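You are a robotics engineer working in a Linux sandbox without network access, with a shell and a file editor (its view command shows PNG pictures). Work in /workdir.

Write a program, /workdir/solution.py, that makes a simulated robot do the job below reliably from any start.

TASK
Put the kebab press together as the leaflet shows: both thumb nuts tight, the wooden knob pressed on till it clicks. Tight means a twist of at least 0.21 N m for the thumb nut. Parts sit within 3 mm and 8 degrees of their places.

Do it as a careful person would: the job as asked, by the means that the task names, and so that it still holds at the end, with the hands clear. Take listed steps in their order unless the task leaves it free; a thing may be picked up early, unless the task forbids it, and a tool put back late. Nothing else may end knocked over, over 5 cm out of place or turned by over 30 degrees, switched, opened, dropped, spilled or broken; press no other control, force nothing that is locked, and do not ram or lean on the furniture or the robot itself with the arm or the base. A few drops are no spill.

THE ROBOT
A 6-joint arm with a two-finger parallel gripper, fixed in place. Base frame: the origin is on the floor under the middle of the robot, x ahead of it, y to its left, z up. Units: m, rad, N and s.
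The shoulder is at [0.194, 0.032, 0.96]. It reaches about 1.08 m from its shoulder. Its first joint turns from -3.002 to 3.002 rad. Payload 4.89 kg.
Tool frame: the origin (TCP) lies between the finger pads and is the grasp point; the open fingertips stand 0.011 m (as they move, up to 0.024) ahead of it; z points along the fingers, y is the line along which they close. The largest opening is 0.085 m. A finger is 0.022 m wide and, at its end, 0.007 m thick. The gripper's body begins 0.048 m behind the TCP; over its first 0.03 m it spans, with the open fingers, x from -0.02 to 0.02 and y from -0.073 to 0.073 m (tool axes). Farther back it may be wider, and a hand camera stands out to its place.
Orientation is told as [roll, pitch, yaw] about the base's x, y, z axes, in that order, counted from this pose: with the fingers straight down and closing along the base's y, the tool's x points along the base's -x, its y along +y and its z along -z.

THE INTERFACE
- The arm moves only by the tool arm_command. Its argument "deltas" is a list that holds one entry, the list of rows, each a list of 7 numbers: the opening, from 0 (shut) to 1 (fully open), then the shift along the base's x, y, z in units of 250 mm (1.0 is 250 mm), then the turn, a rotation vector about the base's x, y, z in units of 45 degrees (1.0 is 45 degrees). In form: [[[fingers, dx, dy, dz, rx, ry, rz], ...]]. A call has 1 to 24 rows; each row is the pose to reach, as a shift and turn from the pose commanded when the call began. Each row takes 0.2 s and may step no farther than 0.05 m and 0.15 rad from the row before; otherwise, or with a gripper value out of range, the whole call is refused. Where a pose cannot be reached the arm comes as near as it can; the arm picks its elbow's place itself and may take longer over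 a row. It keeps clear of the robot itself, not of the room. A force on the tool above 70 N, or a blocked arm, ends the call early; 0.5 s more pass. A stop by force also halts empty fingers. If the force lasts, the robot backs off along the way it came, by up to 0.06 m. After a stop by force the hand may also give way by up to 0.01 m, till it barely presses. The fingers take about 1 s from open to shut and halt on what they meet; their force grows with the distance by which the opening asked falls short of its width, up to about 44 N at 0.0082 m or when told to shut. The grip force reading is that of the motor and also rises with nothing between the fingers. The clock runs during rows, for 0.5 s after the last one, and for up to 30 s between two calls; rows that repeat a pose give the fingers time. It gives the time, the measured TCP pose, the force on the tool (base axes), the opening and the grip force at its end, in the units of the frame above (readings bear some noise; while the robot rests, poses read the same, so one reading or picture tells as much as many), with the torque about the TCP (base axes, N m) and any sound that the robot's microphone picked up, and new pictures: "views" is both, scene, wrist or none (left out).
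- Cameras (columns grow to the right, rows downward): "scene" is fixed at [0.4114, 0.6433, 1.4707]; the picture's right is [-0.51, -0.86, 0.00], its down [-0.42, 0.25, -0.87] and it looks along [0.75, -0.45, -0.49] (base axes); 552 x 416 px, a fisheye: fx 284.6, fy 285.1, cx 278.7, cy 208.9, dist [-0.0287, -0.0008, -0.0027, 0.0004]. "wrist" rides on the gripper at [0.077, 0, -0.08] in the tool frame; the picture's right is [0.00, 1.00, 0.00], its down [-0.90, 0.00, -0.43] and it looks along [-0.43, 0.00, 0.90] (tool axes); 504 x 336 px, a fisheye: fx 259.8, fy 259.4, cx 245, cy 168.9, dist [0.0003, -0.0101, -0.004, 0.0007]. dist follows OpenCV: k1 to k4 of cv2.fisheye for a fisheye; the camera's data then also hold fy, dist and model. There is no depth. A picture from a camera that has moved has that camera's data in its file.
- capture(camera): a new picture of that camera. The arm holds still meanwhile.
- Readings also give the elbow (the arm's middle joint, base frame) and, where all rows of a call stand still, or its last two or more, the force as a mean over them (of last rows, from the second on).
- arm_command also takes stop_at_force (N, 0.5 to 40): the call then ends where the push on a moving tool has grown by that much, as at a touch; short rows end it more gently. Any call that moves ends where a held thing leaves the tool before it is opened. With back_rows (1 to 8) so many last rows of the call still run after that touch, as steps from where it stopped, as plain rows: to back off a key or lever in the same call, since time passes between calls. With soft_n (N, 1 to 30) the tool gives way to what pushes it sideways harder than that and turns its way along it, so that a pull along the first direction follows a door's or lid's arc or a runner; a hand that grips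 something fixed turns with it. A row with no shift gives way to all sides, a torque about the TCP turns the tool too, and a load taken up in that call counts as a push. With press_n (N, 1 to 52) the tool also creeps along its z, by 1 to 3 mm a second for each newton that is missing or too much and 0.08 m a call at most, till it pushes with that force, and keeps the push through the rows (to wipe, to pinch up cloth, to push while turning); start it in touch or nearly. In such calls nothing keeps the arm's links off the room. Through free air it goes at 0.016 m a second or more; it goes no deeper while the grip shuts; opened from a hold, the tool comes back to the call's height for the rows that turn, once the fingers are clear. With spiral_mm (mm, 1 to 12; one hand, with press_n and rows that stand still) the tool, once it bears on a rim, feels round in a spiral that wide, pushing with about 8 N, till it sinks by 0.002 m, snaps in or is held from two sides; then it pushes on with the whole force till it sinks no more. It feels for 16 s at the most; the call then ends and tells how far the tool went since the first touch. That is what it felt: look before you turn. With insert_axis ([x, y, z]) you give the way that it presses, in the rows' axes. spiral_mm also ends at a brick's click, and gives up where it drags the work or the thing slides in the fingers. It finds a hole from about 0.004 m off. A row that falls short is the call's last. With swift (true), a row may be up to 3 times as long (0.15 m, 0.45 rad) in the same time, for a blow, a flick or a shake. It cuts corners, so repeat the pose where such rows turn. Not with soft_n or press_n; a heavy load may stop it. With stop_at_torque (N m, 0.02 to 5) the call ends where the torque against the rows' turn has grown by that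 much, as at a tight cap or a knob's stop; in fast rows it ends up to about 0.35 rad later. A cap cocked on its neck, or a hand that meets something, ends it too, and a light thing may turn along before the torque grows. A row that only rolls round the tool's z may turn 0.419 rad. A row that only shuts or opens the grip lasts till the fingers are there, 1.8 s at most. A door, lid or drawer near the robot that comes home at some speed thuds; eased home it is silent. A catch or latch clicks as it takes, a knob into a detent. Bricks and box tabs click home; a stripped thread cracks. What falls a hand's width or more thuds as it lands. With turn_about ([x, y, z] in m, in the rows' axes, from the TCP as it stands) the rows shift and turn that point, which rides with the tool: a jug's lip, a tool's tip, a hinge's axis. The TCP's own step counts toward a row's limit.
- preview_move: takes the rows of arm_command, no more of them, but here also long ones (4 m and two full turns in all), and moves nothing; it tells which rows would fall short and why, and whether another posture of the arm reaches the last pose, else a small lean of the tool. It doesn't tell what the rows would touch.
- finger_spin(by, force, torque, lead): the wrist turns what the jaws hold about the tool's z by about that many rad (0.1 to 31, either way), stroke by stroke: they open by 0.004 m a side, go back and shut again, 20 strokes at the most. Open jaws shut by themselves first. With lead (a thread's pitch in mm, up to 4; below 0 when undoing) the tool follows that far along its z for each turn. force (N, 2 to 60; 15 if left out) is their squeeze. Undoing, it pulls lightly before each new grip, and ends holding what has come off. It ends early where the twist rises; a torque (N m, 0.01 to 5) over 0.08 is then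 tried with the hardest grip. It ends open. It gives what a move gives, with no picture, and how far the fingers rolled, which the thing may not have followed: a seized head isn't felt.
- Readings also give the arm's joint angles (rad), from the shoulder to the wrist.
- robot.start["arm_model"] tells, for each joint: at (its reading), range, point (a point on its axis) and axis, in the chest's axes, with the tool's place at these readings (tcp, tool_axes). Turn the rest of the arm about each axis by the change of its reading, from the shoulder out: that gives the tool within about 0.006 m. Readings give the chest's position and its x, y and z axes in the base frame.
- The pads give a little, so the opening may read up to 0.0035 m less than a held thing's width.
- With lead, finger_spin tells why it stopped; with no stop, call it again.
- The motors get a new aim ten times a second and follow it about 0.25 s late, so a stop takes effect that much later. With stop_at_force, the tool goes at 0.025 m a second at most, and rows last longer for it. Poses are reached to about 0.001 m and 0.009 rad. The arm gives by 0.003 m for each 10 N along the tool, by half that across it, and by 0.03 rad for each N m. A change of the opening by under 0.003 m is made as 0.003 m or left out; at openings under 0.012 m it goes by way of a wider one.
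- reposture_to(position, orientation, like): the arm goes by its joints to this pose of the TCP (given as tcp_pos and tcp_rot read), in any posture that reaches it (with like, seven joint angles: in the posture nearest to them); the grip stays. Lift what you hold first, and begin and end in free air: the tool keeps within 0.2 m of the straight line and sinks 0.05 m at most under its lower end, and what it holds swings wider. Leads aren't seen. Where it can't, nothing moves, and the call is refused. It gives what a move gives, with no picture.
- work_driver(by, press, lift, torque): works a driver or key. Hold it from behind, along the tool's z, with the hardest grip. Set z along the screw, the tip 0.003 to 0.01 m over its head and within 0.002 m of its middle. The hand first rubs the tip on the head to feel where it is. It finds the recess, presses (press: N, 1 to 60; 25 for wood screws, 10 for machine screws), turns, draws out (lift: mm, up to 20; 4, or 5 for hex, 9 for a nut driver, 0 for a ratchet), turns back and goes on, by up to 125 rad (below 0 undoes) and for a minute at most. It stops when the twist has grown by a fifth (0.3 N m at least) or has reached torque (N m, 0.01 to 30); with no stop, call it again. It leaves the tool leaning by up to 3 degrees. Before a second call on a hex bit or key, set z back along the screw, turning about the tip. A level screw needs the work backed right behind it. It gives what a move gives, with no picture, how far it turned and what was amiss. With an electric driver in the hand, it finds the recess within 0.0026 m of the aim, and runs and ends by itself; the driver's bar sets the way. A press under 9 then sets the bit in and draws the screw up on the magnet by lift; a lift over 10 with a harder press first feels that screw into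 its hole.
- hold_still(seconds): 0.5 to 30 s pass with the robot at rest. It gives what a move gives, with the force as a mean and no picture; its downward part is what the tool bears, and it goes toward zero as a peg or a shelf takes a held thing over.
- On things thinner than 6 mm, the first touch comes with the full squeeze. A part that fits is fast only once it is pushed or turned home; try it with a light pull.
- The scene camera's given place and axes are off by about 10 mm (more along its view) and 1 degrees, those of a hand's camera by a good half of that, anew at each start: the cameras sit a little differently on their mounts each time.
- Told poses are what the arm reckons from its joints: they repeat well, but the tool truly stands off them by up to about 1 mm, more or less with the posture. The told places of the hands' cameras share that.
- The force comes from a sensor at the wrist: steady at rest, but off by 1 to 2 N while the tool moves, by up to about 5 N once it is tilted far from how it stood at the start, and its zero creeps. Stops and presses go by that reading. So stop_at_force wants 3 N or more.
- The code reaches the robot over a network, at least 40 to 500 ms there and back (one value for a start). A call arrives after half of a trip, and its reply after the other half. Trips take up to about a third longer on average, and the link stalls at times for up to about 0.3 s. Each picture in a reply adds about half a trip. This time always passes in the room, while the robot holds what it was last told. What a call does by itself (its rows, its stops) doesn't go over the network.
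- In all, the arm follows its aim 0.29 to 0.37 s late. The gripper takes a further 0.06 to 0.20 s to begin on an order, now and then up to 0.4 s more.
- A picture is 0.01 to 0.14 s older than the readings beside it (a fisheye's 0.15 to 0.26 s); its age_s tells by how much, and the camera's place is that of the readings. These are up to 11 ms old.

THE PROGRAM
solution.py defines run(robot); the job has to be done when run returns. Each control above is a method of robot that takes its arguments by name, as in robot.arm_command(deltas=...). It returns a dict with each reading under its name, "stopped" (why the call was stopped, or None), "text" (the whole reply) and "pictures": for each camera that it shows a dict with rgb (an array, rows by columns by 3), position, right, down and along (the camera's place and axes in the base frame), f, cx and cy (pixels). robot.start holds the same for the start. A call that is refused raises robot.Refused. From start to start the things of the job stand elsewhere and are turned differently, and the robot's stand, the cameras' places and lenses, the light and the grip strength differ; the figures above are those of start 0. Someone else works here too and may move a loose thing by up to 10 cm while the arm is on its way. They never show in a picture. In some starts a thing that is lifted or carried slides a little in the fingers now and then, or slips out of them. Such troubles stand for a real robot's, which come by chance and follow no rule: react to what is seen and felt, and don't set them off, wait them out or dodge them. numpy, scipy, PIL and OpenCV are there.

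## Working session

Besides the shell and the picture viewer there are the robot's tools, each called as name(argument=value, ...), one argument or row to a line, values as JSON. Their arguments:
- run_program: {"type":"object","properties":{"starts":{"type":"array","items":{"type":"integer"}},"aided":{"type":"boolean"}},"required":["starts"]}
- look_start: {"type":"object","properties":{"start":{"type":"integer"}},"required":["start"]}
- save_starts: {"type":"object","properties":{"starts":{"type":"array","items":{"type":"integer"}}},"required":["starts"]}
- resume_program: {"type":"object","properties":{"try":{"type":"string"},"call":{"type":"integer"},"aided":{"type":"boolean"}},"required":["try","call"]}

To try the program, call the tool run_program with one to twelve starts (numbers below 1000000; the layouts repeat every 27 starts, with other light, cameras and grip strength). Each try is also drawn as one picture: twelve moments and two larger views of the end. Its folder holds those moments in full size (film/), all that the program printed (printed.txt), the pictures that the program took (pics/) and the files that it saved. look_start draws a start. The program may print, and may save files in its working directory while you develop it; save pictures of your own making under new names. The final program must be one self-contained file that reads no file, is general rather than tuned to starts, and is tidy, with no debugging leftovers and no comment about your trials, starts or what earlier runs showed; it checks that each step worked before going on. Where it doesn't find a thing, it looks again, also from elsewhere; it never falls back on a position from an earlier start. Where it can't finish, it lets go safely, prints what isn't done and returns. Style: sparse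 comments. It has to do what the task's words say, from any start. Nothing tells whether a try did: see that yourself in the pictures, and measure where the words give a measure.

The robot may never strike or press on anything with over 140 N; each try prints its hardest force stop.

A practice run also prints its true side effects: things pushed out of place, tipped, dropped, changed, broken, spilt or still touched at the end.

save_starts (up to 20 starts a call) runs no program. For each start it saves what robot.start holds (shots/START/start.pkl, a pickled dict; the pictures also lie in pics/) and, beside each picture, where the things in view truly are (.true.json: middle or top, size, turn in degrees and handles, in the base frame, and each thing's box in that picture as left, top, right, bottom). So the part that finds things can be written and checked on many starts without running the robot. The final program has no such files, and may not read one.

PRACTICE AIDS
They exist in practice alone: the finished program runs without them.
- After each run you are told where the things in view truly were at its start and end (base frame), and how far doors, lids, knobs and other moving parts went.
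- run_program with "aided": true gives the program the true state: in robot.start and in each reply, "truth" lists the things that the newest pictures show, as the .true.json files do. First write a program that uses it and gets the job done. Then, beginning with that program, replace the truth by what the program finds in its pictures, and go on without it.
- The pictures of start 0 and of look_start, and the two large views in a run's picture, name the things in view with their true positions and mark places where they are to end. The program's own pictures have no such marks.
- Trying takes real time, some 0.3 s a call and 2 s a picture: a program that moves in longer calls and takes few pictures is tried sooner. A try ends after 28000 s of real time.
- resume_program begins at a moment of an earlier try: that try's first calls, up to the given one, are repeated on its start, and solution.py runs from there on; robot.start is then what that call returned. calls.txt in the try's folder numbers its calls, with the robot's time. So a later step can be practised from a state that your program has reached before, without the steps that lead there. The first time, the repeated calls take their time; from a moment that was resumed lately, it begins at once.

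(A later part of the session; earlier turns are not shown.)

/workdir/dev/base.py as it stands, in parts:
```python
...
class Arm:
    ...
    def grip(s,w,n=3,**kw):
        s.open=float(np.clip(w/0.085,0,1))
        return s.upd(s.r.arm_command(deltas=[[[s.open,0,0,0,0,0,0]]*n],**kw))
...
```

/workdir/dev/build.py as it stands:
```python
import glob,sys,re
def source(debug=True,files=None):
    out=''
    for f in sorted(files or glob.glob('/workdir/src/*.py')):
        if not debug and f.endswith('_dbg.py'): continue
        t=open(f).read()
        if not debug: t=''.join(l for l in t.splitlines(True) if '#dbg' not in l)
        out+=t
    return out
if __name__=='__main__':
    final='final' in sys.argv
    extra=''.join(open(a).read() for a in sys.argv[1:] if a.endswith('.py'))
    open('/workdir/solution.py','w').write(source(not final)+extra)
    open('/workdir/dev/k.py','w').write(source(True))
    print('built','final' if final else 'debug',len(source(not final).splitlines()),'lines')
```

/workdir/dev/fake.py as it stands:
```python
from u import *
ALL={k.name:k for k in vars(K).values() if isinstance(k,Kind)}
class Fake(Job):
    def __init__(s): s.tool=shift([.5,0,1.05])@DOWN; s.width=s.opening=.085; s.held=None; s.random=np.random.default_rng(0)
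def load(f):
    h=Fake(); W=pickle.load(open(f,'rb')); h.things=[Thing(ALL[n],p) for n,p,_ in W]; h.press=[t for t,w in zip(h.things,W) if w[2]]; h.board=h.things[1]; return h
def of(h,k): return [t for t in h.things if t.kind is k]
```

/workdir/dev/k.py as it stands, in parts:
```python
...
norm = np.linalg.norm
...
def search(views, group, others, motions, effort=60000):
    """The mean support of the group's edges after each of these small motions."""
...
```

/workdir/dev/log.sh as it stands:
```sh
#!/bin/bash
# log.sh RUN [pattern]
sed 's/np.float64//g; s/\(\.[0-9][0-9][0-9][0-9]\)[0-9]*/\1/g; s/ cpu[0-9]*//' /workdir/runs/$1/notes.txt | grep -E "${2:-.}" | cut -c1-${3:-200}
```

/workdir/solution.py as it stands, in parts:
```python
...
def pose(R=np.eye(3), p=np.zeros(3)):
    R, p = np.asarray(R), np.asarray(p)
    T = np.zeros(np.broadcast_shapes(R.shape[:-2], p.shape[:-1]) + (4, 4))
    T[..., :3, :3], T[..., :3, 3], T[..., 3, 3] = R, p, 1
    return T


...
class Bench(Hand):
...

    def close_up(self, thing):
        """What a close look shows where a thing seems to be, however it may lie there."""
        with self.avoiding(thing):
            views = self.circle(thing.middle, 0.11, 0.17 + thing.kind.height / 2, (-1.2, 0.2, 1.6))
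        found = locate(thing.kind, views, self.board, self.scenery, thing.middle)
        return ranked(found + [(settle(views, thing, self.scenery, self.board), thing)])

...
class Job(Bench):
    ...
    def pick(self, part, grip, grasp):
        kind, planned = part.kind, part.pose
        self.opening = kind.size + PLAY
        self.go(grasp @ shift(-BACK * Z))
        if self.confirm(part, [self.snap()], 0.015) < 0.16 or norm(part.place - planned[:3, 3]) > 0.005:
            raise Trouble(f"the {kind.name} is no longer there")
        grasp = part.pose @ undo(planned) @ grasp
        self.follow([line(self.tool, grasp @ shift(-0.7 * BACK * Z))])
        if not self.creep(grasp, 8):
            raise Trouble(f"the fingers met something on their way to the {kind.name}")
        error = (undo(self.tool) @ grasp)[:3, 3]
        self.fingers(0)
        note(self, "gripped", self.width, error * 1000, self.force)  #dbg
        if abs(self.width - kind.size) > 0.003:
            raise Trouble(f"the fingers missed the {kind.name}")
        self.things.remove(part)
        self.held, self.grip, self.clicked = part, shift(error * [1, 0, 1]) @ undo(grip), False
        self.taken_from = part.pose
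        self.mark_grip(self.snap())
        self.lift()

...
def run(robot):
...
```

```bash
cd /workdir/dev; ./log.sh 034_start107 . 200 | awk -F'[][ ]' '$2>=670 && $2<=853' | grep -v "confirm.*stand"; cat pics.py
```

```text
[678 2355s] locate 0.44 knob [ 1.0118 -0.4162  0.758 ] t180 err[-0.2  0.8  0. ] tt180
[678 2355s] move over [ 0.7352 -0.4109  0.775 ] 0.0007 [0.81 0.77 0.  ]
[682 2372s] confirm 0.49 knob [ 1.0118 -0.4162  0.758 ] t180 err[-0.2  0.8  0. ] tt180
[685 2379s] gripped 0.0476 [-0.6486  0.3678  0.1134] [ 0.4 -1.9  0.7]
[686 2380s] bias 0.48 [ 0.2 -1.2 -0.4 -3.2  1.2 -3.2] knob [ 1.0116 -0.4148  0.7582] t180 err[-0.4  1.2  0.2] tt180
[690 2392s] held SLID 0.27 0.31 [-0.8   0.    1.8   0.    6.25  0.  ] knob [ 0.7354 -0.4308  0.7939] t90 err[ 0.4 -2.8 -0.1] tt90
[692 2395s] held SLID 0.28 0.32 [ 0.2  0.   0.4  0.  12.5  0. ] knob [ 0.7351 -0.4289  0.7947] t91 err[ 0.1 -2.9  0.7] tt89
[702 2420s] locate 0.39 knob [ 0.7346 -0.4298  0.7767] t104 err[-0.4  1.2  0.7] tt102
[702 2420s] == knob [1.1  0.76 0.  ]
[705 2435s] confirm 0.33 knob [ 0.7343 -0.4301  0.7767] t104 err[-0.7  0.9  0.7] tt102
[708 2441s] gripped 0.0473 [-0.1898  0.5275 -0.2026] [-0.2 -2.7  4. ]
[709 2442s] bias 0.3 [ 0.3 -0.3  0.4  4.1 -0.7 -7.2] knob [ 0.7335 -0.4297  0.7767] t104 err[-0.5  1.3  0.7] tt102
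[710 2445s] DROP knob [ 0.6992 -0.4249  1.0603]
[712 2453s] TROUBLE the knob slipped 
[739 2542s] confirm 0.1 knob [ 0.8042 -0.1495  0.987 ] t0 err[ 53.2 302.5 211. ] tt102
[739 2542s] locate 0.32 knob [ 0.7482 -0.4528  0.77  ] t0 err[-2.8 -0.8 -6. ] tt102
[746 2590s] locate 0.39 knob [ 0.7504 -0.4511  0.777 ] t103 err[-0.6  0.9  1. ] tt102
[746 2590s] == knob [1.1  0.57 0.  ]
[748 2602s] confirm 0.41 knob [ 0.7497 -0.4516  0.777 ] t103 err[-1.3  0.4  1. ] tt102
[751 2608s] gripped 0.0479 [ 0.4004 -0.0257 -0.2424] [-0.6 -1.9  2.6]
[752 2610s] bias 0.26 [ 0.2  1.3  0.7  0.2 -0.7  0.4] knob [ 0.7491 -0.4503  0.7769] t102 err[-1.9  0.7  0.9] tt102
[757 2626s] held SLID 0.28 0.37 [-8.2  0.  12.2  0.   0.   0. ] knob [ 0.8029 -0.1532  0.9941] t0 err[ -1.1  -5.2 -11.9] tt2
[759 2629s] held SLID 0.38 0.43 [0.4 0.  0.8 0.  0.  0. ] knob [ 0.8034 -0.147   1.0065] t0 err[ -1.6  -5.  -11.5] tt1
[761 2632s] held  0.4 0.42 [  0.     0.    -0.2    0.   -18.75   0.  ] knob [ 0.8043 -0.1474  1.0068] t0 err[ -1.7  -5.4 -11.2] tt2
[761 2632s] red 42 0.89
[763 2636s] entry 225 at 221.3 off [0.2627 0.1685] F[-1.7, 3.8, 0.4] M[-0.22, -0.18, 0.35] w0.0479  
[764 2638s] down at 213.4 F[-0.9, 3.3, 1.8] M[-0.17, -0.15, 0.28] w0.0479 stopped in row 6: touch 
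[767 2643s] confirm 0.13 knob [ 0.7992 -0.1478  0.983 ] t0 err[-169.8  -25.8  225. ] tt180
[767 2643s] DOUBT [0.7675 5.078 ]
[775 2664s] confirm 0.03 knob [ 0.7976 -0.1542  0.983 ] t0 err[-171.4  -32.2  225. ] tt180
[775 2664s] free 0.09 [-6.3524 -5.9626 -0.6386] knob [ 0.7979 -0.1545  0.9824] t1 err[-171.1  -32.5  224.4] tt180
[775 2664s] TROUBLE the knob is not on its seat 
[803 2756s] confirm 0.1 knob [ 0.8056 -0.1485  0.986 ] t0 err[-163.4  -26.5  228. ] tt180
[803 2756s] locate 0.41 knob [ 0.9684 -0.1212  0.758 ] t180 err[-0.6  0.8  0. ] tt180
[810 2799s] locate 0.46 knob [ 0.9686 -0.1214  0.758 ] t180 err[-0.4  0.6  0. ] tt180
[813 2821s] dragged part [-0.0175 -0.0303  0.    ] F[-0.1, -0.1, 1.1] M[-0.02, 0.03, 0.02] w0.0000  
[822 2844s] locate 0.47 knob [ 0.9686 -0.1214  0.758 ] t180
[825 2867s] dragged part [-0.0247 -0.0247  0.    ] F[-0.8, -0.4, 0.6] M[0.04, -0.1, 0.0] w0.0000  
[835 2894s] locate 0.47 knob [ 0.9685 -0.1214  0.758 ] t180 err[-0.5  0.6  0. ] tt180
[838 2917s] dragged part [-0.0247 -0.0247  0.    ] F[0.1, -0.4, 1.0] M[0.03, 0.06, 0.01] w0.0000  
[848 2943s] locate 0.47 knob [ 0.969  -0.1209  0.758 ] t180 err[0.  1.1 0. ] tt180
[851 2966s] dragged part [-0.0175 -0.0303  0.    ] F[-0.1, 0.2, 1.1] M[-0.05, 0.01, 0.02] w0.0000  
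[853 2969s] TROUBLE there is no good grip on the knob 
"""pics.py RUN call,call.. | a-b"""
from replay import *
d='/workdir/runs/'+sys.argv[1]; log=json.load(open(d+'/log.json'))
has=[i for i,(n,k,r) in enumerate(log) if not isinstance(r,str) and 'wrist' in r['pictures']]
calls=[i for i in has if int(sys.argv[2].split('-')[0])<=i<=int(sys.argv[2].split('-')[1])] if '-' in sys.argv[2] else [int(c) for c in sys.argv[2].split(',')]
grid([cv2.imread(picfile(d,log,i)) for i in calls],4 if len(calls)>4 else 2,labels=calls)
```

```bash
cd /workdir/dev; ./log.sh 034_start107 . 200 | awk -F'[][ ]' '$2>=320 && $2<=560' | grep -v "confirm.*stand" | grep -v "confirm.*\(knob\|collar\|nut\)"; cat runs.py | head -60
```

```text
[321 951s] confirm 0.24 piston [ 0.8039 -0.1458  0.9145] t0 err[-0.1  1.2  0.5] tt0
[321 951s] free 0.36 [-0.5656  2.6886  0.0692] piston [ 0.8038 -0.1459  0.9146] t0 err[-0.2  1.1  0.6] tt0
[321 951s] seated [2.7128 0.4367] [ 0.9807 -0.2943]
[321 951s] == crossbar [0.19 0.02 0.  ]
[323 957s] confirm 0.61 crossbar [0.7794 0.1118 0.773 ] t0 err[-0.6  1.8  0. ] tt0
[326 963s] gripped 0.0339 [ 0.1064  0.32   -0.4233] [-1.5 -0.4  1.4]
[327 965s] bias 0.58 [ 0.2  0.9 -0.3  1.6 -2.  -2.4] crossbar [0.7788 0.1116 0.7736] t0 err[-0.2  1.6  0.6] tt0
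[328 967s] DROP crossbar [0.7793 0.112  0.9521]
[330 971s] TROUBLE the crossbar slipped 
[358 1063s] confirm 0.11 crossbar [ 0.8039 -0.1458  0.936 ] t0 err[  43.9 -256.8  153. ] tt90
[358 1063s] locate 0.35 knob [ 1.0118 -0.416   0.758 ] t180 err[-0.2  1.   0. ] tt180
[358 1063s] locate 0.35 knob [ 1.0118 -0.4159  0.758 ] t180 err[-0.2  1.1  0. ] tt180
[358 1063s] locate 0.32 crossbar [0.7592 0.1122 0.7829] t90 err[-0.8  1.2 -0.1] tt90
[365 1107s] locate 0.46 crossbar [0.7595 0.112  0.7829] t90 err[-0.5  1.  -0.1] tt90
[368 1116s] dragged part [-0.035  0.     0.   ] F[-1.1, -0.2, 1.3] M[0.03, -0.16, 0.0] w0.0000  
[378 1140s] locate 0.57 crossbar [0.7172 0.1082 0.759 ] t0 err[-0.8  1.2  0. ] tt180
[381 1150s] dragged part [-0.    -0.035  0.   ] F[-2.2, 3.2, 7.0] M[-0.02, -0.13, 0.01] w0.0000  
[391 1175s] locate 0.58 crossbar [0.7173 0.1081 0.759 ] t0 err[-0.7  1.1  0. ] tt180
[394 1185s] dragged part [-0.    -0.035  0.   ] F[-2.1, 3.2, 6.8] M[0.05, -0.03, 0.02] w0.0000  
[404 1210s] locate 0.59 crossbar [0.7174 0.108  0.759 ] t0 err[-0.6  1.   0. ] tt180
[407 1219s] dragged part [-0.    -0.035  0.   ] F[-2.4, 3.4, 6.9] M[-0.02, -0.07, -0.01] w0.0000  
[409 1222s] TROUBLE there is no good grip on the crossbar 
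[437 1316s] confirm 0.11 crossbar [ 0.801  -0.1467  0.936 ] t0 err[  83.  -253.7  177. ] tt180
[437 1316s] confirm 0.54 crossbar [0.7171 0.1079 0.759 ] t0 err[-0.9  0.9  0. ] tt180
[444 1354s] locate 0.58 crossbar [0.7174 0.1077 0.759 ] t0 err[-0.6  0.7  0. ] tt180
[447 1364s] dragged part [-0.    -0.035  0.   ] F[-0.1, 3.1, 6.5] M[0.04, -0.06, 0.0] w0.0000  
[457 1388s] locate 0.58 crossbar [0.7172 0.1078 0.759 ] t0 err[-0.8  0.8  0. ] tt180
[460 1398s] dragged part [-0.    -0.035  0.   ] F[-1.4, 3.6, 6.0] M[-0.06, -0.06, 0.03] w0.0000  
[470 1422s] locate 0.58 crossbar [0.7172 0.1076 0.759 ] t0 err[-0.8  1.6  0. ] tt180
[473 1432s] dragged part [-0.    -0.035  0.   ] F[-2.0, 3.6, 6.6] M[-0.06, -0.06, 0.02] w0.0000  
[483 1456s] locate 0.58 crossbar [0.717  0.1075 0.759 ] t0 err[-1.   1.5  0. ] tt180
[486 1465s] dragged part [-0.    -0.035  0.   ] F[-1.6, 3.4, 5.9] M[0.01, -0.13, 0.0] w0.0000  
[488 1469s] TROUBLE there is no good grip on the crossbar 
[516 1564s] confirm 0.1 crossbar [ 0.8053 -0.1476  0.922 ] t0 err[  87.3 -253.6  163. ] tt180
[516 1564s] confirm 0.54 crossbar [0.7168 0.1075 0.759 ] t0 err[-1.2  1.5  0. ] tt180
[523 1605s] locate 0.59 crossbar [0.717  0.1074 0.759 ] t0 err[-1.   1.4  0. ] tt180
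[523 1605s] move over [ 0.6754 -0.509   0.752 ] 1.0 [0.59 0.24 0.08]
[526 1616s] confirm 0.56 crossbar [0.717  0.1069 0.759 ] t0 err[-1.   0.9  0. ] tt180
[529 1622s] gripped 0.0344 [-0.0883 -0.4479  0.1558] [-0.6  0.8  0.8]
[530 1623s] bias 0.47 [ 0.1 -0.1  0.4  5.5 -3.3  3.1] crossbar [0.7173 0.107  0.7593] t4 err[0.3 1.  0.3] tt180
[534 1637s] held  0.56 0.57 [0.2 0.  0.  0.  0.  0. ] crossbar [ 0.6753 -0.5086  0.7796] t0 err[0.3 0.4 0.6] tt175
[537 1645s] == crossbar [0.24 0.1  0.  ]
[539 1648s] confirm 0.59 crossbar [ 0.6752 -0.5095  0.759 ] t0 err[-0.8  0.5  0. ] tt180
[542 1654s] gripped 0.0339 [-0.0459 -0.6444  0.38  ] [-1.9  1.1  4.5]
[543 1656s] bias 0.56 [ 0.4 -0.7 -0.4 -0.3 -0.7  4.9] crossbar [ 0.6749 -0.5091  0.7594] t180 err[-1.1  0.9  0.4] tt180
[547 1668s] held  0.53 0.54 [ 0.4  0.  -0.2  0.   0.   0. ] crossbar [ 0.8044 -0.1465  0.996 ] t180 err[-0.6  0.5 -0. ] tt180
[547 1668s] red 0 0
[549 1672s] entry 225 at 221.1 off [ 0.496  -0.3622] F[-0.8, 0.4, -0.4] M[-0.06, -0.08, 0.02] w0.0339  
[551 1676s] entry 194 at 190.1 off [-0.0866 -0.0982] F[0.2, 0.5, -0.8] M[-0.03, 0.0, 0.04] w0.0339  
[552 1678s] slid to 167.2 F[-0.3, 0.4, -0.9] M[-0.02, -0.03, 0.03] w0.0339  
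[553 1680s] down at 163.3 F[-0.4, 0.2, 1.1] M[-0.06, -0.04, 0.04] w0.0339 stopped in row 4: touch 
[556 1686s] confirm 0.39 crossbar [ 0.8041 -0.1479  0.922 ] t0 err[-0.9  1.1  0. ] tt180
[556 1686s] seated [0.71   0.3017] [-0.2084 -0.4856]
[556 1686s] == thumb nut [0.   0.13 0.  ]
"""Views of a debug run without replaying it."""
from replay import *
import re
class Run:
    def __init__(s,name):
        s.d='/workdir/runs/'+name; s.R=Replay(s.d); s.log=s.R.log; s.notes=open(s.d+'/notes.txt').read().split('\n')
        r=s.log[0][2]; tool=pose(Rotation.from_euler("xyz", r["tcp_rot"]).as_matrix(), r["tcp_pos"]) @ DOWN
        s.mount=Mount(undo(tool)@told_pose(r['pictures']['wrist']))
        m=[l for l in s.notes if '] mount' in l][-1]; d=np.array(re.findall(r'-?\d+\.?\d*',m.split('mount')[1]),float)/1000
        s.mount.true=s.mount.told@pose(turn(d[3:])[:3,:3],d[:3])
        s.calls=[i for i,(n,k,r) in enumerate(s.log) if i and not isinstance(r,str) and 'wrist' in r['pictures']]
        b=s.truth('board')[0]; at=shift([*b['centre'][:2],TABLE_TOP])@turn(Z,np.radians(b['yaw']))
        s.board=Thing(BOARD,at@turn(Z,np.pi*(at[:3,1]@(at[:3,3]-BASE)<0))); s.ref=np.log([100,120,140]); s.view(s.calls[2]); 
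    def truth(s,word,i=None):
        for j in (range(len(s.log)) if i is None else range(i,-1,-1)):
            r=s.log[j][2]
            if isinstance(r,str): continue
            t=r.get('truth') or []; t=t.get('things',[]) if isinstance(t,dict) else t
            got=[x for x in t if word in x['name']]
            if got: return got
        return []
    def view(s,i):
        r=s.R.full(i); v=View(r['pictures']['wrist'],r['width'],s.mount); v.balance(s.board,s.ref); v.call=i
        if i==s.calls[2]: s.ref=v.reference
        return v
    def views(s,a,b): return [s.view(i) for i in s.calls if a<=i<=b]
    def at(s,word): return [int(l[1:].split()[0]) for l in s.notes if word in l]
    def world(s,i):
        """name -> latest truth entries up to call i"""
        W={}
        for j in range(i+1):
            r=s.log[j][2]
            if isinstance(r,str): continue
            t=r.get('truth') or []; t=t.get('things',[]) if isinstance(t,dict) else t
            for n in {x['name'] for x in t}:
                new=[x for x in t if x['name']==n]; old=W.get(n,[])
                if len(new)<len(old): new=new+[max(old,key=lambda o:norm(np.subtract(o['centre'],new[0]['centre'])))]
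                W[n]=new
        return [x for l in W.values() for x in l]
    def thing(s,t):
        k=KINDS.get(t['name']) or (REST if 'rest' in t['name'] else None)
        return k and Thing(k,resting(k,np.array([*t['centre'][:2],t['foot_top_z'][0]]),np.radians(t['tilt']),np.radians(t['yaw'])))
```

```bash
cd /workdir/dev; export OMP_NUM_THREADS=1 OPENBLAS_NUM_THREADS=1; python3 pics.py 034_start107 748-770; cat replay.py; cat show.py
```

```text
"""Offline replay of a debug run: python3 replay.py RUN  (diverges silently if the program changed)"""
from u import *
class End(BaseException): pass
def picfile(d,log,i,c='wrist'):
    n=sum(1 for _,_,r in log[:i] if not isinstance(r,str) and c in r['pictures'])
    return sorted(glob.glob(d+'/pics/*_%s.png'%c),key=lambda f:int(os.path.basename(f).split('_')[0]))[n]
class Replay:
    class Refused(Exception): pass
    def __init__(s,d,stop=None):
        s.d=d; s.log=json.load(open(d+'/log.json')); s.i=0; s.stop=stop or len(s.log)-1; s.start=s.full(0); s.warned=False
    def full(s,i):
        r=dict(s.log[i][2]); r['pictures']={c:{**p,'rgb':cv2.imread(picfile(s.d,s.log,i,c))[...,::-1].copy()} for c,p in r['pictures'].items()}
        return r
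    def __getattr__(s,name):
        def call(**kw):
            s.i+=1
            if s.i>s.stop: raise End
            n,k,r=s.log[s.i]
            if not s.warned and (n!=name or 'deltas' in k and (np.shape(k['deltas'])!=np.shape(kw['deltas']) or abs(np.array(k['deltas'])-kw['deltas']).max()>.01)):
                print('DIVERGED at',s.i); s.warned=True
            if isinstance(r,str): raise s.Refused(r)
            return s.full(s.i)
        return call
def replay(name,stop=None):
    jobs=[]; init=K.Job.__init__
    def spy(self,robot): jobs.append(self); init(self,robot)
    K.Job.__init__=spy
    try: K.run(Replay('/workdir/runs/'+name,stop))
    except End: pass
    return jobs[0]
if __name__=='__main__': replay(sys.argv[1],int(sys.argv[2]) if sys.argv[2:] else None)
"""show.py RUN call[,call..] [half] : crops of pictures with the job's model at that moment"""
from replay import *
import io,contextlib
name=sys.argv[1]; calls=[int(c) for c in sys.argv[2].split(',')]; half=int(sys.argv[3]) if sys.argv[3:] else 110
ims=[]; labs=[]; last={}
snap=K.Arm.snap; send=K.Arm.send
def spy(self):
    v=snap(self); last['v']=v; last['i']=len(self.robot.log)-1; return v
def spy2(self,*a,**k):
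    if last.get('i') in calls and last['i']==len(self.robot.log)-1:
        v=last['v']; sc=500/2/half; p=carry(v.tool,np.array([[0,0,0.035]]))[0]
        ims.append(crop(overlay(v,[],sc),v,p,half,sc)); labs.append(last['i'])
        im=overlay(v,[t for t in self.scenery if t.kind is not LEAFLET],sc); ims.append(crop(im,v,p,half,sc)); labs.append('')
    return send(self,*a,**k)
K.Arm.snap=spy; K.Arm.send=spy2
with contextlib.redirect_stdout(io.StringIO()) as f: replay(name,max(calls)+1)
print([l for l in f.getvalue().split('\n') if 'DIVERGED' in l])
grid(ims,4 if len(ims)>2 else 2,labels=labs)
```

View /workdir/tmp/m.png

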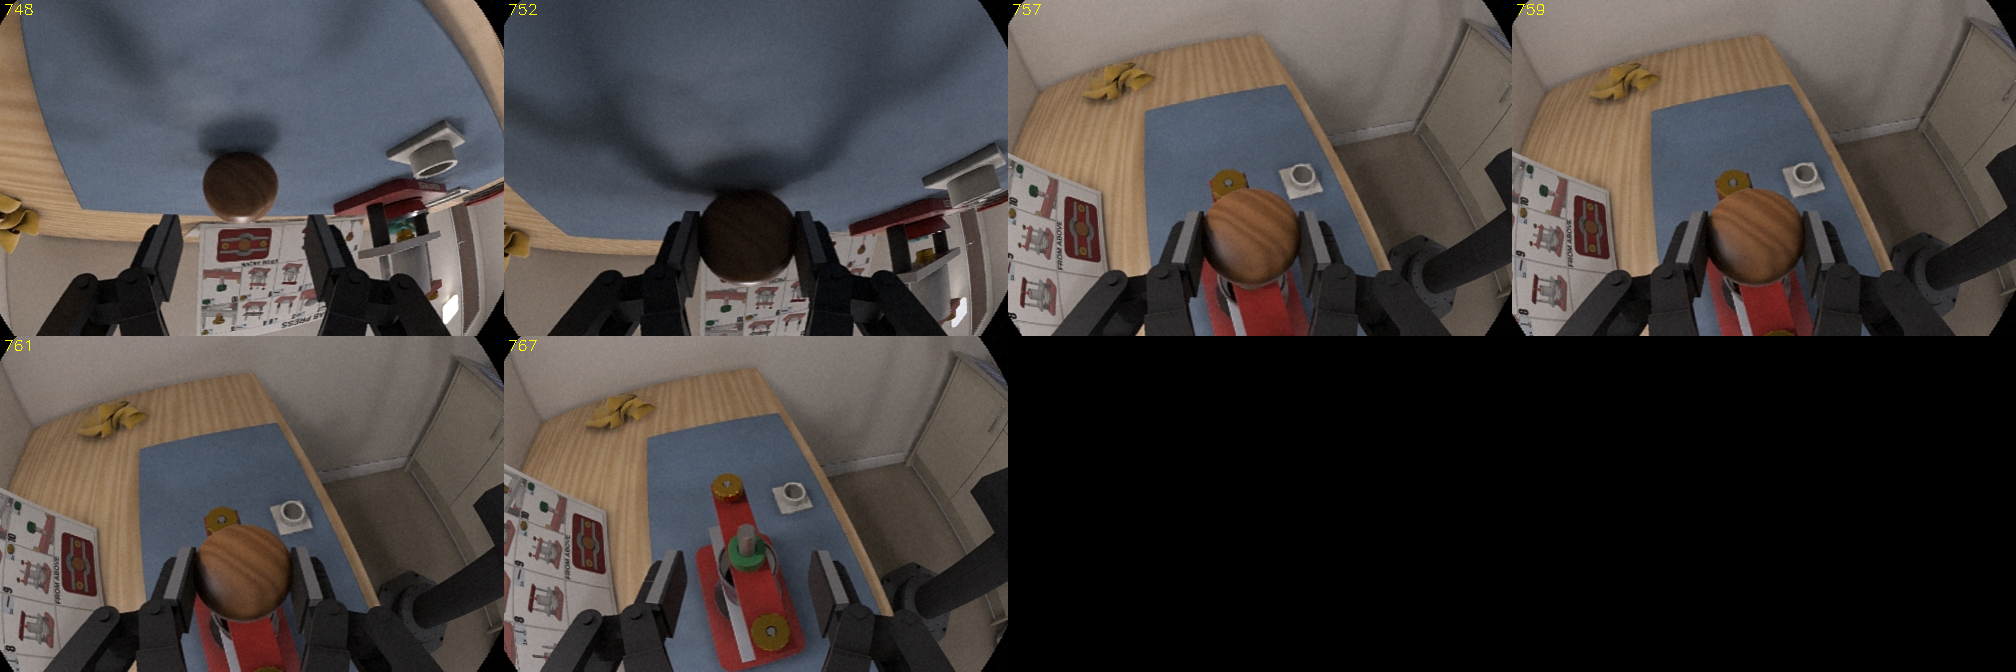

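```bash
cd /workdir; ls -la tmp/*.pkl 2>/dev/null; ls dev; grep -l "measure_grip" dev/*.py; for f in $(grep -l "measure_grip\|marks" dev/t*.py); do echo "## $f"; head -40 $f; done | head -150; cat dev/u.py
```

```text
-rw-r--r-- 1 agent agent      2684 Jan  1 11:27 tmp/cal007.pkl
-rw-r--r-- 1 agent agent      2377 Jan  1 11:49 tmp/cals.pkl
-rw-r--r-- 1 agent agent   9934250 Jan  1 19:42 tmp/held.pkl
-rw-r--r-- 1 agent agent  19834228 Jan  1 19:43 tmp/held2.pkl
-rw-r--r-- 1 agent agent  38236768 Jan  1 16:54 tmp/hyp0.pkl
-rw-r--r-- 1 agent agent  30118222 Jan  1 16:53 tmp/hyp1.pkl
-rw-r--r-- 1 agent agent 365825112 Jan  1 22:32 tmp/knobs.pkl
-rw-r--r-- 1 agent agent      3386 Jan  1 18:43 tmp/w17.pkl
-rw-r--r-- 1 agent agent      3386 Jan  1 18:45 tmp/w17a.pkl
base.py
build.py
cal0.json
cal0.py
calls.py
e.py
ed.py
fake.py
hand.py
held.py
k.py
log.sh
m2.py
meas.py
pics.py
probe.py
replay.py
runs.py
show.py
side.py
t1.py
t10.py
t11.py
t12.py
t13.py
t14.py
t15.py
t16.py
t17.py
t18.py
t19.py
t2.py
t20.py
t21.py
t22.py
t23.py
t24.py
t25.py
t26.py
t27.py
t28.py
t29.py
t3.py
t30.py
t31.py
t32.py
t33.py
t34.py
t35.py
t36.py
t37.py
t38.py
t39.py
t4.py
t40.py
t41.py
t5.py
t6.py
t7.py
t8.py
t9.py
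truth.py
u.py
world.py
dev/e.py
dev/k.py
## dev/t29.py
from held import *
from fake import ALL
f='/workdir/tmp/held.pkl'
if not os.path.exists(f):
    D=[]
    for name in sys.argv[1:]:
        for e in collect(name):
            k=ALL[e['kind']]; v=e['view']; part=Thing(k,e['pose'])
            fit([v],[[part]],[],[0.0006]*3+[0.008]*3,(4,3,2,1.5))
            points,uv,normals=v.edges(part,[]); gaps,trust=v.gaps(uv,normals,2.5,k.colour)
            slopes=dot(v.slopes(points),normals[:,None]); points=points+slopes*(gaps/dot(slopes,slopes))[:,None]
            w=v.support(v.pixels(points),normals); marks=carry(undo(v.tool),points)
            for x in e['later'][:1]:
                u=x['view']; down=-u.tool[2,:3]
                pads=shift((fingertip(u.width)-.008)*Z)@turn(Y,np.arctan2(down[0],down[2]))
                ax=[np.arange(-.006,.0061,.0005),np.arange(-.004,.0121,.0005),np.arange(-.15,.151,.0125)]
                tr=np.array([(a,0,b,0,c,0) for a,b,c in product(*ax)]); M=nudge(pads,tr); keep=np.flatnonzero(w>.25); keep=keep[::1+len(keep)//200]
                S=u.support(u.pixels(carry(u.tool@M,marks[keep])),normals[keep]).mean(1).reshape([len(a) for a in ax])
                D.append(dict(run=name,c=x['c'],kind=k.name,d=x['d'],tilt=x['tilt'],S=S,n=len(keep),note=x['note'],turned=norm(down+v.tool[2,:3])))
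    pickle.dump((ax,D),open(f,'wb'))
ax,D=pickle.load(open(f,'rb')); G=np.stack(np.meshgrid(*ax,indexing='ij'),-1)
for e in D:
    S=e['S']; still=S[12,8,12]; free=G.reshape(-1,3)[S.argmax()]
    P=S*np.exp(-(G[...,0]/.004)**2-8*abs(G[...,1])-1.5*abs(G[...,2])); b=G.reshape(-1,3)[P.argmax()]
    if S.max()>1.15*still or abs(e['d'][2])>.0018: print(e['run'].replace('_start','_'),e['c'],e['kind'],e['n'],'true z %.1f'%(e['d'][2]*1000),'still %.2f'%still,'free %.2f'%S.max(),(free*1000).round(1),'prior %.2f'%P.max(),(b*1000).round(1),'SLID'*int(P.max()>1.2*still),'turned'*int(e['turned']>.3))
print(len(D))
## dev/t30.py
from held import *
from fake import ALL
f='/workdir/tmp/held2.pkl'
if not os.path.exists(f):
    D=[]
    for name in sys.argv[1:]:
        for e in collect(name):
            k=ALL[e['kind']]; v=e['view']; part=Thing(k,e['pose'])
            fit([v],[[part]],[],[0.0006]*3+[0.008]*3,(4,3,2,1.5))
            points,uv,normals=v.edges(part,[]); gaps,trust=v.gaps(uv,normals,2.5,k.colour)
            slopes=dot(v.slopes(points),normals[:,None]); points=points+slopes*(gaps/dot(slopes,slopes))[:,None]
            w=v.support(v.pixels(points),normals); marks=carry(undo(v.tool),points)
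            for x in e['later'][:1]:
                u=x['view']; down=-u.tool[2,:3]
                pads=shift((fingertip(u.width)-.008)*Z)@turn(Y,np.arctan2(down[0],down[2]))
                ax=[np.arange(-.006,.0061,.0005),np.arange(-.004,.0121,.0005),np.arange(-.15,.151,.0125)]
                tr=np.array([(a,0,b,0,c,0) for a,b,c in product(*ax)]); M=nudge(pads,tr); keep=np.flatnonzero(w>.25); keep=keep[::1+len(keep)//400]
                S=u.support(u.pixels(carry(u.tool@M,marks[keep])),normals[keep]); b=direction(normals[keep],4); W=1/(np.bincount(b)[b]+5); S=(S@W/W.sum()).reshape([len(a) for a in ax])
                D.append(dict(run=name,c=x['c'],kind=k.name,d=x['d'],tilt=x['tilt'],S=S,n=len(keep),note=x['note'],turned=norm(down+v.tool[2,:3])))
    pickle.dump((ax,D),open(f,'wb'))
ax,D=pickle.load(open(f,'rb')); G=np.stack(np.meshgrid(*ax,indexing='ij'),-1)
for e in D:
    S=e['S']; still=S[12,8,12]; free=G.reshape(-1,3)[S.argmax()]
    P=S*np.exp(-(G[...,0]/.004)**2-8*abs(G[...,1])-1.5*abs(G[...,2])); b=G.reshape(-1,3)[P.argmax()]
    if S.max()>1.15*still or abs(e['d'][2])>.0018: print(e['run'].replace('_start','_'),e['c'],e['kind'],e['n'],'true z %.1f'%(e['d'][2]*1000),'still %.2f'%still,'free %.2f'%S.max(),(free*1000).round(1),'prior %.2f'%P.max(),(b*1000).round(1),'SLID'*int(P.max()>1.2*still),'turned'*int(e['turned']>.3))
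print(len(D))
import sys,json,glob,pickle,time,os
sys.path.insert(0,'/workdir/dev')
import build
open('/workdir/dev/k.py','w').write(build.source(True))
from k import *
import k as K
np.set_printoptions(precision=4,suppress=True,linewidth=200)
_a=np.radians(25.5)
NOM=pose(np.array([[0,1,0],[-np.cos(_a),0,-np.sin(_a)],[-np.sin(_a),0,np.cos(_a)]]).T,[0.077,0,-0.08])
def pic(f):
    j=json.load(open(f.replace('.png','.json'))); j['rgb']=cv2.imread(f)[...,::-1].copy(); j['dist']=np.array(j['dist']); return j
def overlay(v,things,sc=3,others=None,col=(0,255,0),im=None,mask=False):
    if im is None:
        im=cv2.resize(v.rgb[...,::-1].astype(np.uint8),None,fx=sc,fy=sc,interpolation=cv2.INTER_CUBIC)
    if mask:
        m=cv2.resize(v.mask,None,fx=sc,fy=sc,interpolation=cv2.INTER_NEAREST); im[m==1]=im[m==1]//2+np.uint8([0,0,90]); im[m==0]=im[m==0]//2+np.uint8([90,0,0])
    for t in things:
        P,uv,n=v.edges(t,[o for o in (things if others is None else others) if o.kind is not BOARD])
        for p in uv: cv2.circle(im,tuple(np.rint(((p+0.5)*sc-0.5)*16).astype(int)),12 if sc>2 else 8,col,-1,cv2.LINE_AA,4)
    return im
def crop(im,v,p,half,sc):
    c=(v.pixels(np.array(p)[None])[0]*sc).astype(int); h=int(half*sc)
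    im=cv2.copyMakeBorder(im,h,h,h,h,cv2.BORDER_CONSTANT); c=np.clip(c,0,[im.shape[1]-2*h,im.shape[0]-2*h])
    return im[c[1]:c[1]+2*h,c[0]:c[0]+2*h]
def grid(ims,cols,out='/workdir/tmp/m.png',labels=None):
    h=max(i.shape[0] for i in ims); w=max(i.shape[1] for i in ims); rows=(len(ims)+cols-1)//cols
    M=np.zeros((rows*h,cols*w,3),np.uint8)
    for k,i in enumerate(ims):
        i=i.copy()
        if labels: cv2.putText(i,str(labels[k]),(3,14),cv2.FONT_HERSHEY_SIMPLEX,0.5,(0,255,255),1)
        M[k//cols*h:k//cols*h+i.shape[0],k%cols*w:k%cols*w+i.shape[1]]=i
    cv2.imwrite(out,M)
KINDS={'press stand':STAND,'steel dish':DISH,'black spacer':SPACER,'wide yoke':YOKE,'brass nozzle':NOZZLE,'steel barrel':BARREL,'white piston':PISTON,'red crossbar':BAR,'green collar':COLLAR,'thumb nut':NUT,'wooden knob':KNOB,'white nozzle holder':HOLDER}
def true_things(s):
    from truth import truth
    out=[]
    for t in truth(s):
        k=KINDS.get(t['name']) or (REST if 'rest' in t['name'] else BOARD if 'board' in t['name'] else None)
        if k is None: continue
        out.append(Thing(k,resting(k,np.array([*t['centre'][:2],t['foot_top_z'][0]]),np.radians(t['tilt']),np.radians(t['yaw']))))
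    return out
SURVEYS=[d for d in sorted(glob.glob('/workdir/runs/01[235]_start*'))]
def survey(d):
    m=Mount(NOM); s=int(d.split('start')[1])
    return s,m,[View(pic(f),.085,m) for f in sorted(glob.glob(d+'/pics/*wrist.png'))[1:][-7:]]
def full_truth(s):
    T=true_things(s)
    noz=[t for t in T if t.kind is NOZZLE][0]; yoke=[t for t in T if t.kind is YOKE][0]
    R=turn(Z,heading(yoke.pose[:3,0]))
    T=[t for t in T if t.kind not in (BOARD,HOLDER,REST)]
    b=shift([*noz.place[:2],TABLE_TOP])@R@shift([-.16,.10,0])
    return T+[Thing(HOLDER,b@shift([.16,-.1,.012])),Thing(REST,b@shift([-.26,.055,.012]))],Thing(BOARD,b)
```

```bash
cd /workdir; cat dev/held.py; nproc; free -g | head -2; df -h /workdir | tail -1; ls -d runs/03* runs/027* | wc -l; cat runs/03*/notes.txt runs/027*/notes.txt | grep -c " held "; cat runs/03*/notes.txt runs/027*/notes.txt | grep " held " | python3 -c "
import sys,re,numpy as np,collections
D=collections.defaultdict(list)
for l in sys.stdin:
    m=re.search(r'\] ([a-z ]+) \[[^\]]*\] t(\d+) err\[([^\]]*)\]',l[l.index('held'):])
    if m: D[m.group(1)].append([*map(float,m.group(3).split()),'SLID' in l])
for k,v in D.items():
    v=np.array(v); v=v[np.abs(v[:,:3]).max(1)<30]; e=np.linalg.norm(v[:,:2]-np.median(v[:,:2],0),axis=1)
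    print(k,len(v),'slid',v[:,3].sum(),'xy>2.5:',(e>2.5).sum(),'z>2.5:',(abs(v[:,2])>2.5).sum(),'z>5',(abs(v[:,2])>5).sum())
"
```

```text
"""held-part pictures with the true change of the part's middle in the tool frame"""
from runs import *
def collect(name):
    r=Run(name); out=[]; cur=None
    for l in r.notes:
        m=re.match(r'\[(\d+) \d+s\] (bias|held) ',l)
        if not m: continue
        c=int(m[1]); k=[k for k in KINDS.values() if k.name+' [' in l][0]; p=np.array(re.findall(r'-?\d+\.?\d*',l.split(k.name)[1])[:3],float)
        t=r.log[c][2].get('truth') or []; t=t.get('things',[]) if isinstance(t,dict) else t
        t=[x for x in t if KINDS.get(x['name']) is k]
        if not t: continue
        t=min(t,key=lambda x:norm(p-x['centre'])); v=r.view(c); loc=carry(undo(v.tool),np.array([t['centre']]))[0]
        if m[2]=='bias':
            cur=None
            if t['tilt'] in (0,1,179,180):
                th=Thing(k,shift(p)@turn(Z,np.radians(t['yaw']))@turn(X,np.pi*(t['tilt']>90))@shift(-k.height/2*Z))
                cur=dict(run=name,c=c,kind=k.name,view=v,pose=th.pose,loc=loc,later=[]); out.append(cur)
        elif cur and norm(p-t['centre'])<.02:
            W=[(x.kind.name,x.pose) for x in map(r.thing,r.world(c)) if x and norm(x.middle-t['centre'])>.004]
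            cur['later'].append(dict(c=c,view=v,d=loc-cur['loc'],tilt=min(t['tilt'],180-t['tilt']),W=W,note=l))
    return out
if __name__=='__main__':
    for name in sys.argv[1:]:
        for e in collect(name):
            for x in e['later'][:1]:
                if norm(x['d'])>.0018 or x['tilt']>1 or 'SLID' in x['note']:
                    print(name,x['c'],e['kind'],'true',(x['d']*1000).round(1),'tilt',x['tilt'],'down',(-x['view'].tool[2,:3]).round(2),re.sub(r'\s+',' ',x['note'].split('held')[1].split(']')[0]))
2
               total        used        free      shared  buff/cache   available
Mem:               3           0           3           0           0           3
/dev/vda        252G  4.7G   77G   6% /
43
752
dish 64 slid 22.0 xy>2.5: 2 z>2.5: 2 z>5 2
spacer 102 slid 16.0 xy>2.5: 3 z>2.5: 1 z>5 0
yoke 63 slid 19.0 xy>2.5: 3 z>2.5: 2 z>5 0
nozzle 81 slid 32.0 xy>2.5: 10 z>2.5: 9 z>5 0
barrel 47 slid 6.0 xy>2.5: 2 z>2.5: 0 z>5 0
piston 48 slid 5.0 xy>2.5: 1 z>2.5: 4 z>5 2
crossbar 57 slid 13.0 xy>2.5: 4 z>2.5: 7 z>5 0
thumb nut 124 slid 40.0 xy>2.5: 3 z>2.5: 2 z>5 2
collar 55 slid 17.0 xy>2.5: 2 z>2.5: 0 z>5 0
knob 72 slid 26.0 xy>2.5: 7 z>2.5: 7 z>5 7
```

```bash
cd /workdir/dev; export OMP_NUM_THREADS=1 OPENBLAS_NUM_THREADS=1; mkdir -p ../tmp/grips; cat > grab.py <<'EOF'
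"""replays runs with their own program and notes every mark_grip / measure_grip / close_up"""
import sys,os,io,contextlib,importlib.util,pickle,json,glob,cv2,numpy as np,time
class End(BaseException): pass
class Replay:
    class Refused(Exception): pass
    def __init__(s,d):
        s.d=d; s.log=json.load(open(d+'/log.json')); s.i=0; s.bad=None
        fs=sorted(glob.glob(d+'/pics/*_wrist.png'),key=lambda f:int(os.path.basename(f).split('_')[0])); n=0; s.files={}
        for i,(_,_,r) in enumerate(s.log):
            if not isinstance(r,str) and 'wrist' in r['pictures']: s.files[i]=fs[n]; n+=1
        s.start=s.full(0)
    def full(s,i):
        r=dict(s.log[i][2]); r['pictures']={c:{**p,'rgb':cv2.imread(s.files[i])[...,::-1].copy()} for c,p in r['pictures'].items() if c=='wrist'}
        return r
    def __getattr__(s,name):
        def call(**kw):
            s.i+=1
            if s.i>=len(s.log): raise End
            n,k,r=s.log[s.i]
            if n!=name or 'deltas' in k and (np.shape(k['deltas'])!=np.shape(kw['deltas']) or abs(np.array(k['deltas'])-kw['deltas']).max()>.01):
                s.bad=s.i; raise End
            if isinstance(r,str): raise s.Refused(r)
            return s.full(s.i)
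        return call
for name in sys.argv[1:]:
    out='/workdir/tmp/grips/%s.pkl'%name; d='/workdir/runs/'+name
    if os.path.exists(out) or not os.path.exists(d+'/log.json'): continue
    t0=time.time(); spec=importlib.util.spec_from_file_location('m',d+'/solution.py'); m=importlib.util.module_from_spec(spec); spec.loader.exec_module(m)
    R=Replay(d); E=[]
    def wrap(what):
        f=getattr(m.Job,what)
        def g(self,*a,**k):
            t=R.log[R.i][2].get('truth') or []; t=t.get('things',[]) if isinstance(t,dict) else t
            e=dict(what=what,run=name,c=R.i,file=R.files.get(R.i),things=[(x.kind.name,x.pose.copy()) for x in self.things],press=len(self.press),told=self.mount.told,true=self.mount.true.copy(),ref=self.reference,width=self.width,tool=self.tool.copy(),truth=t)
            if what=='close_up': e.update(kind=a[0].kind.name,pose=a[0].pose.copy())
            else: e.update(kind=self.held.kind.name,grip=self.grip.copy(),lens=R.log[R.i][2]['pictures']['wrist'])
            r=f(self,*a,**k)
            if what=='close_up':
                e['shots']=[(R.files[i],R.log[i][2]['pictures']['wrist'],R.log[i][2]['width']) for i in range(e['c']+1,R.i+1) if i in R.files]
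                t=R.log[R.i][2].get('truth') or []; e['truth']=t.get('things',[]) if isinstance(t,dict) else t
                e['found']=[(s,x.pose.copy()) for s,x in r[:3]]
            else: e['after']=self.grip.copy()
            E.append(e); return r
        setattr(m.Job,what,g)
    for w in ('mark_grip','measure_grip','close_up'):
        if hasattr(m.Job,w): wrap(w)
    try:
        with contextlib.redirect_stdout(io.StringIO()): m.run(R)
    except End: pass
    except Exception as x: print('ERR',repr(x))
    pickle.dump(E,open(out,'wb')); print(name,len(E),'diverged',R.bad,'of',len(R.log),'%.0fs'%(time.time()-t0),flush=True)
EOF
cd ../runs; L=($(ls -d 034* 033* 032* 031* 030* | sort -r)); cd ../dev; A=(); B=(); for i in "${!L[@]}"; do if (( i % 2 )); then A+=(${L[$i]}); else B+=(${L[$i]}); fi; done
nohup python3 grab.py "${A[@]}" > ../tmp/grabA.txt 2>&1 &
nohup python3 grab.py "${B[@]}" > ../tmp/grabB.txt 2>&1 &
sleep 500; cat ../tmp/grab?.txt
```

```text
034_start106 41 diverged None of 429 149s
034_start104 52 diverged None of 664 302s
```

```bash
cd /workdir/dev; cat world.py t38.py; cat ../tmp/grab?.txt
```

```text
"""A fake job with the true things of a start, at the moment before step n."""
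from fake import *
def world(s,n):
    T,b=full_truth(s); h=Fake()
    if b.pose[:3,1]@(b.place-BASE)<0: print('flip?')
    h.board=b; stand=[t for t in T if t.kind is STAND][0]
    h.things=[Thing(TABLE,shift((TABLE_TOP-.1)*Z)),b,Thing(FENCE,b.pose),Thing(LEAFLET,b.pose@shift([-.05,.25,0])@turn(X,-.47))]+T
    h.press=[stand]
    for st in STEPS[:n]:
        p=min([t for t in h.loose if t.kind is st.kind],key=lambda t:norm(t.place-h.station(st,st.seat)[:3,3])); p.pose=h.station(st,st.seat); h.press.append(p)
    return h
def toss(h,n,rng,rests=None):
    st=STEPS[n]; p=[t for t in h.loose if t.kind is st.kind][0]; home=p.middle.copy(); others=[t for t in h.scenery if t is not p]
    while True:
        k=rng.random(); xy=(k*home+(1-k)*h.press[0].middle+rng.normal(0,.05,3))
        loc=carry(undo(h.board.pose),xy[None])[0]
        if abs(loc[1])>.16 or abs(loc[0])>.42: continue
        z=terrain([h.board]+[t for t in others if t.kind in (STAND,REST,HOLDER)],xy[None])[0]
        p.pose=resting(p.kind,np.r_[xy[:2],z],rng.choice(rests or [r for r in p.kind.rests if abs(r-.52)>.01]),rng.uniform(0,6.28))
        if distance(others,carry(p.pose,p.kind.body)+.001*Z,.01).min()>0: return p
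def grippable(h,p):
    g=holds(p.kind)[0]
    return np.isfinite(h.best(p.kind,p.pose@alike(p.kind,{-.16,-.08,0,.08,.16}),g,(0,.01),[p])[0]).any()
from world import *
rng=np.random.default_rng(0)
for n in (0,1,3,4,5,6,7,8,10,11):
    bad=[];t0=time.time()
    for i in range(24):
        s=int(rng.choice([0,2,4,5,6,7,8,11,13,18,19,21,22,25])); h=world(s,n); p=toss(h,n,rng)
        if not grippable(h,p):
            near=min((distance([t],carry(p.pose,p.kind.body)+.003*Z,.1).min(),t.kind.name) for t in h.scenery if t is not p)
            bad.append((round(np.degrees(np.arccos(p.pose[2,2].clip(-1,1)))),near[1],round(near[0]*1000),round(p.middle[2],3)))
    print(STEPS[n].kind.name,len(bad),'/24',str(bad).replace('np.float64',''),round(time.time()-t0),flush=True)
034_start106 41 diverged None of 429 149s
034_start104 52 diverged None of 664 302s
```

```bash
cd /workdir/dev; cat fake.py; cat ed.py; sleep 420; cat ../tmp/grab?.txt
```

```text
from u import *
ALL={k.name:k for k in vars(K).values() if isinstance(k,Kind)}
class Fake(Job):
    def __init__(s): s.tool=shift([.5,0,1.05])@DOWN; s.width=s.opening=.085; s.held=None; s.random=np.random.default_rng(0)
def load(f):
    h=Fake(); W=pickle.load(open(f,'rb')); h.things=[Thing(ALL[n],p) for n,p,_ in W]; h.press=[t for t,w in zip(h.things,W) if w[2]]; h.board=h.things[1]; return h
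def of(h,k): return [t for t in h.things if t.kind is k]
def sub(p,*pairs):
    p='/workdir/src/'+p; s=open(p).read()
    for a,b in pairs:
        assert s.count(a)==1,(p,a,s.count(a))
        s=s.replace(a,b)
    open(p,'w').write(s)
def between(p,a,b,new):
    p='/workdir/src/'+p; s=open(p).read(); assert s.count(a)==1,(a,s.count(a)); i=s.index(a); j=s.index(b,i+1) if b else len(s); open(p,'w').write(s[:i]+new+s[j:])
034_start106 41 diverged None of 429 149s
034_start104 52 diverged None of 664 302s
034_start107 81 diverged None of 1171 773s
```

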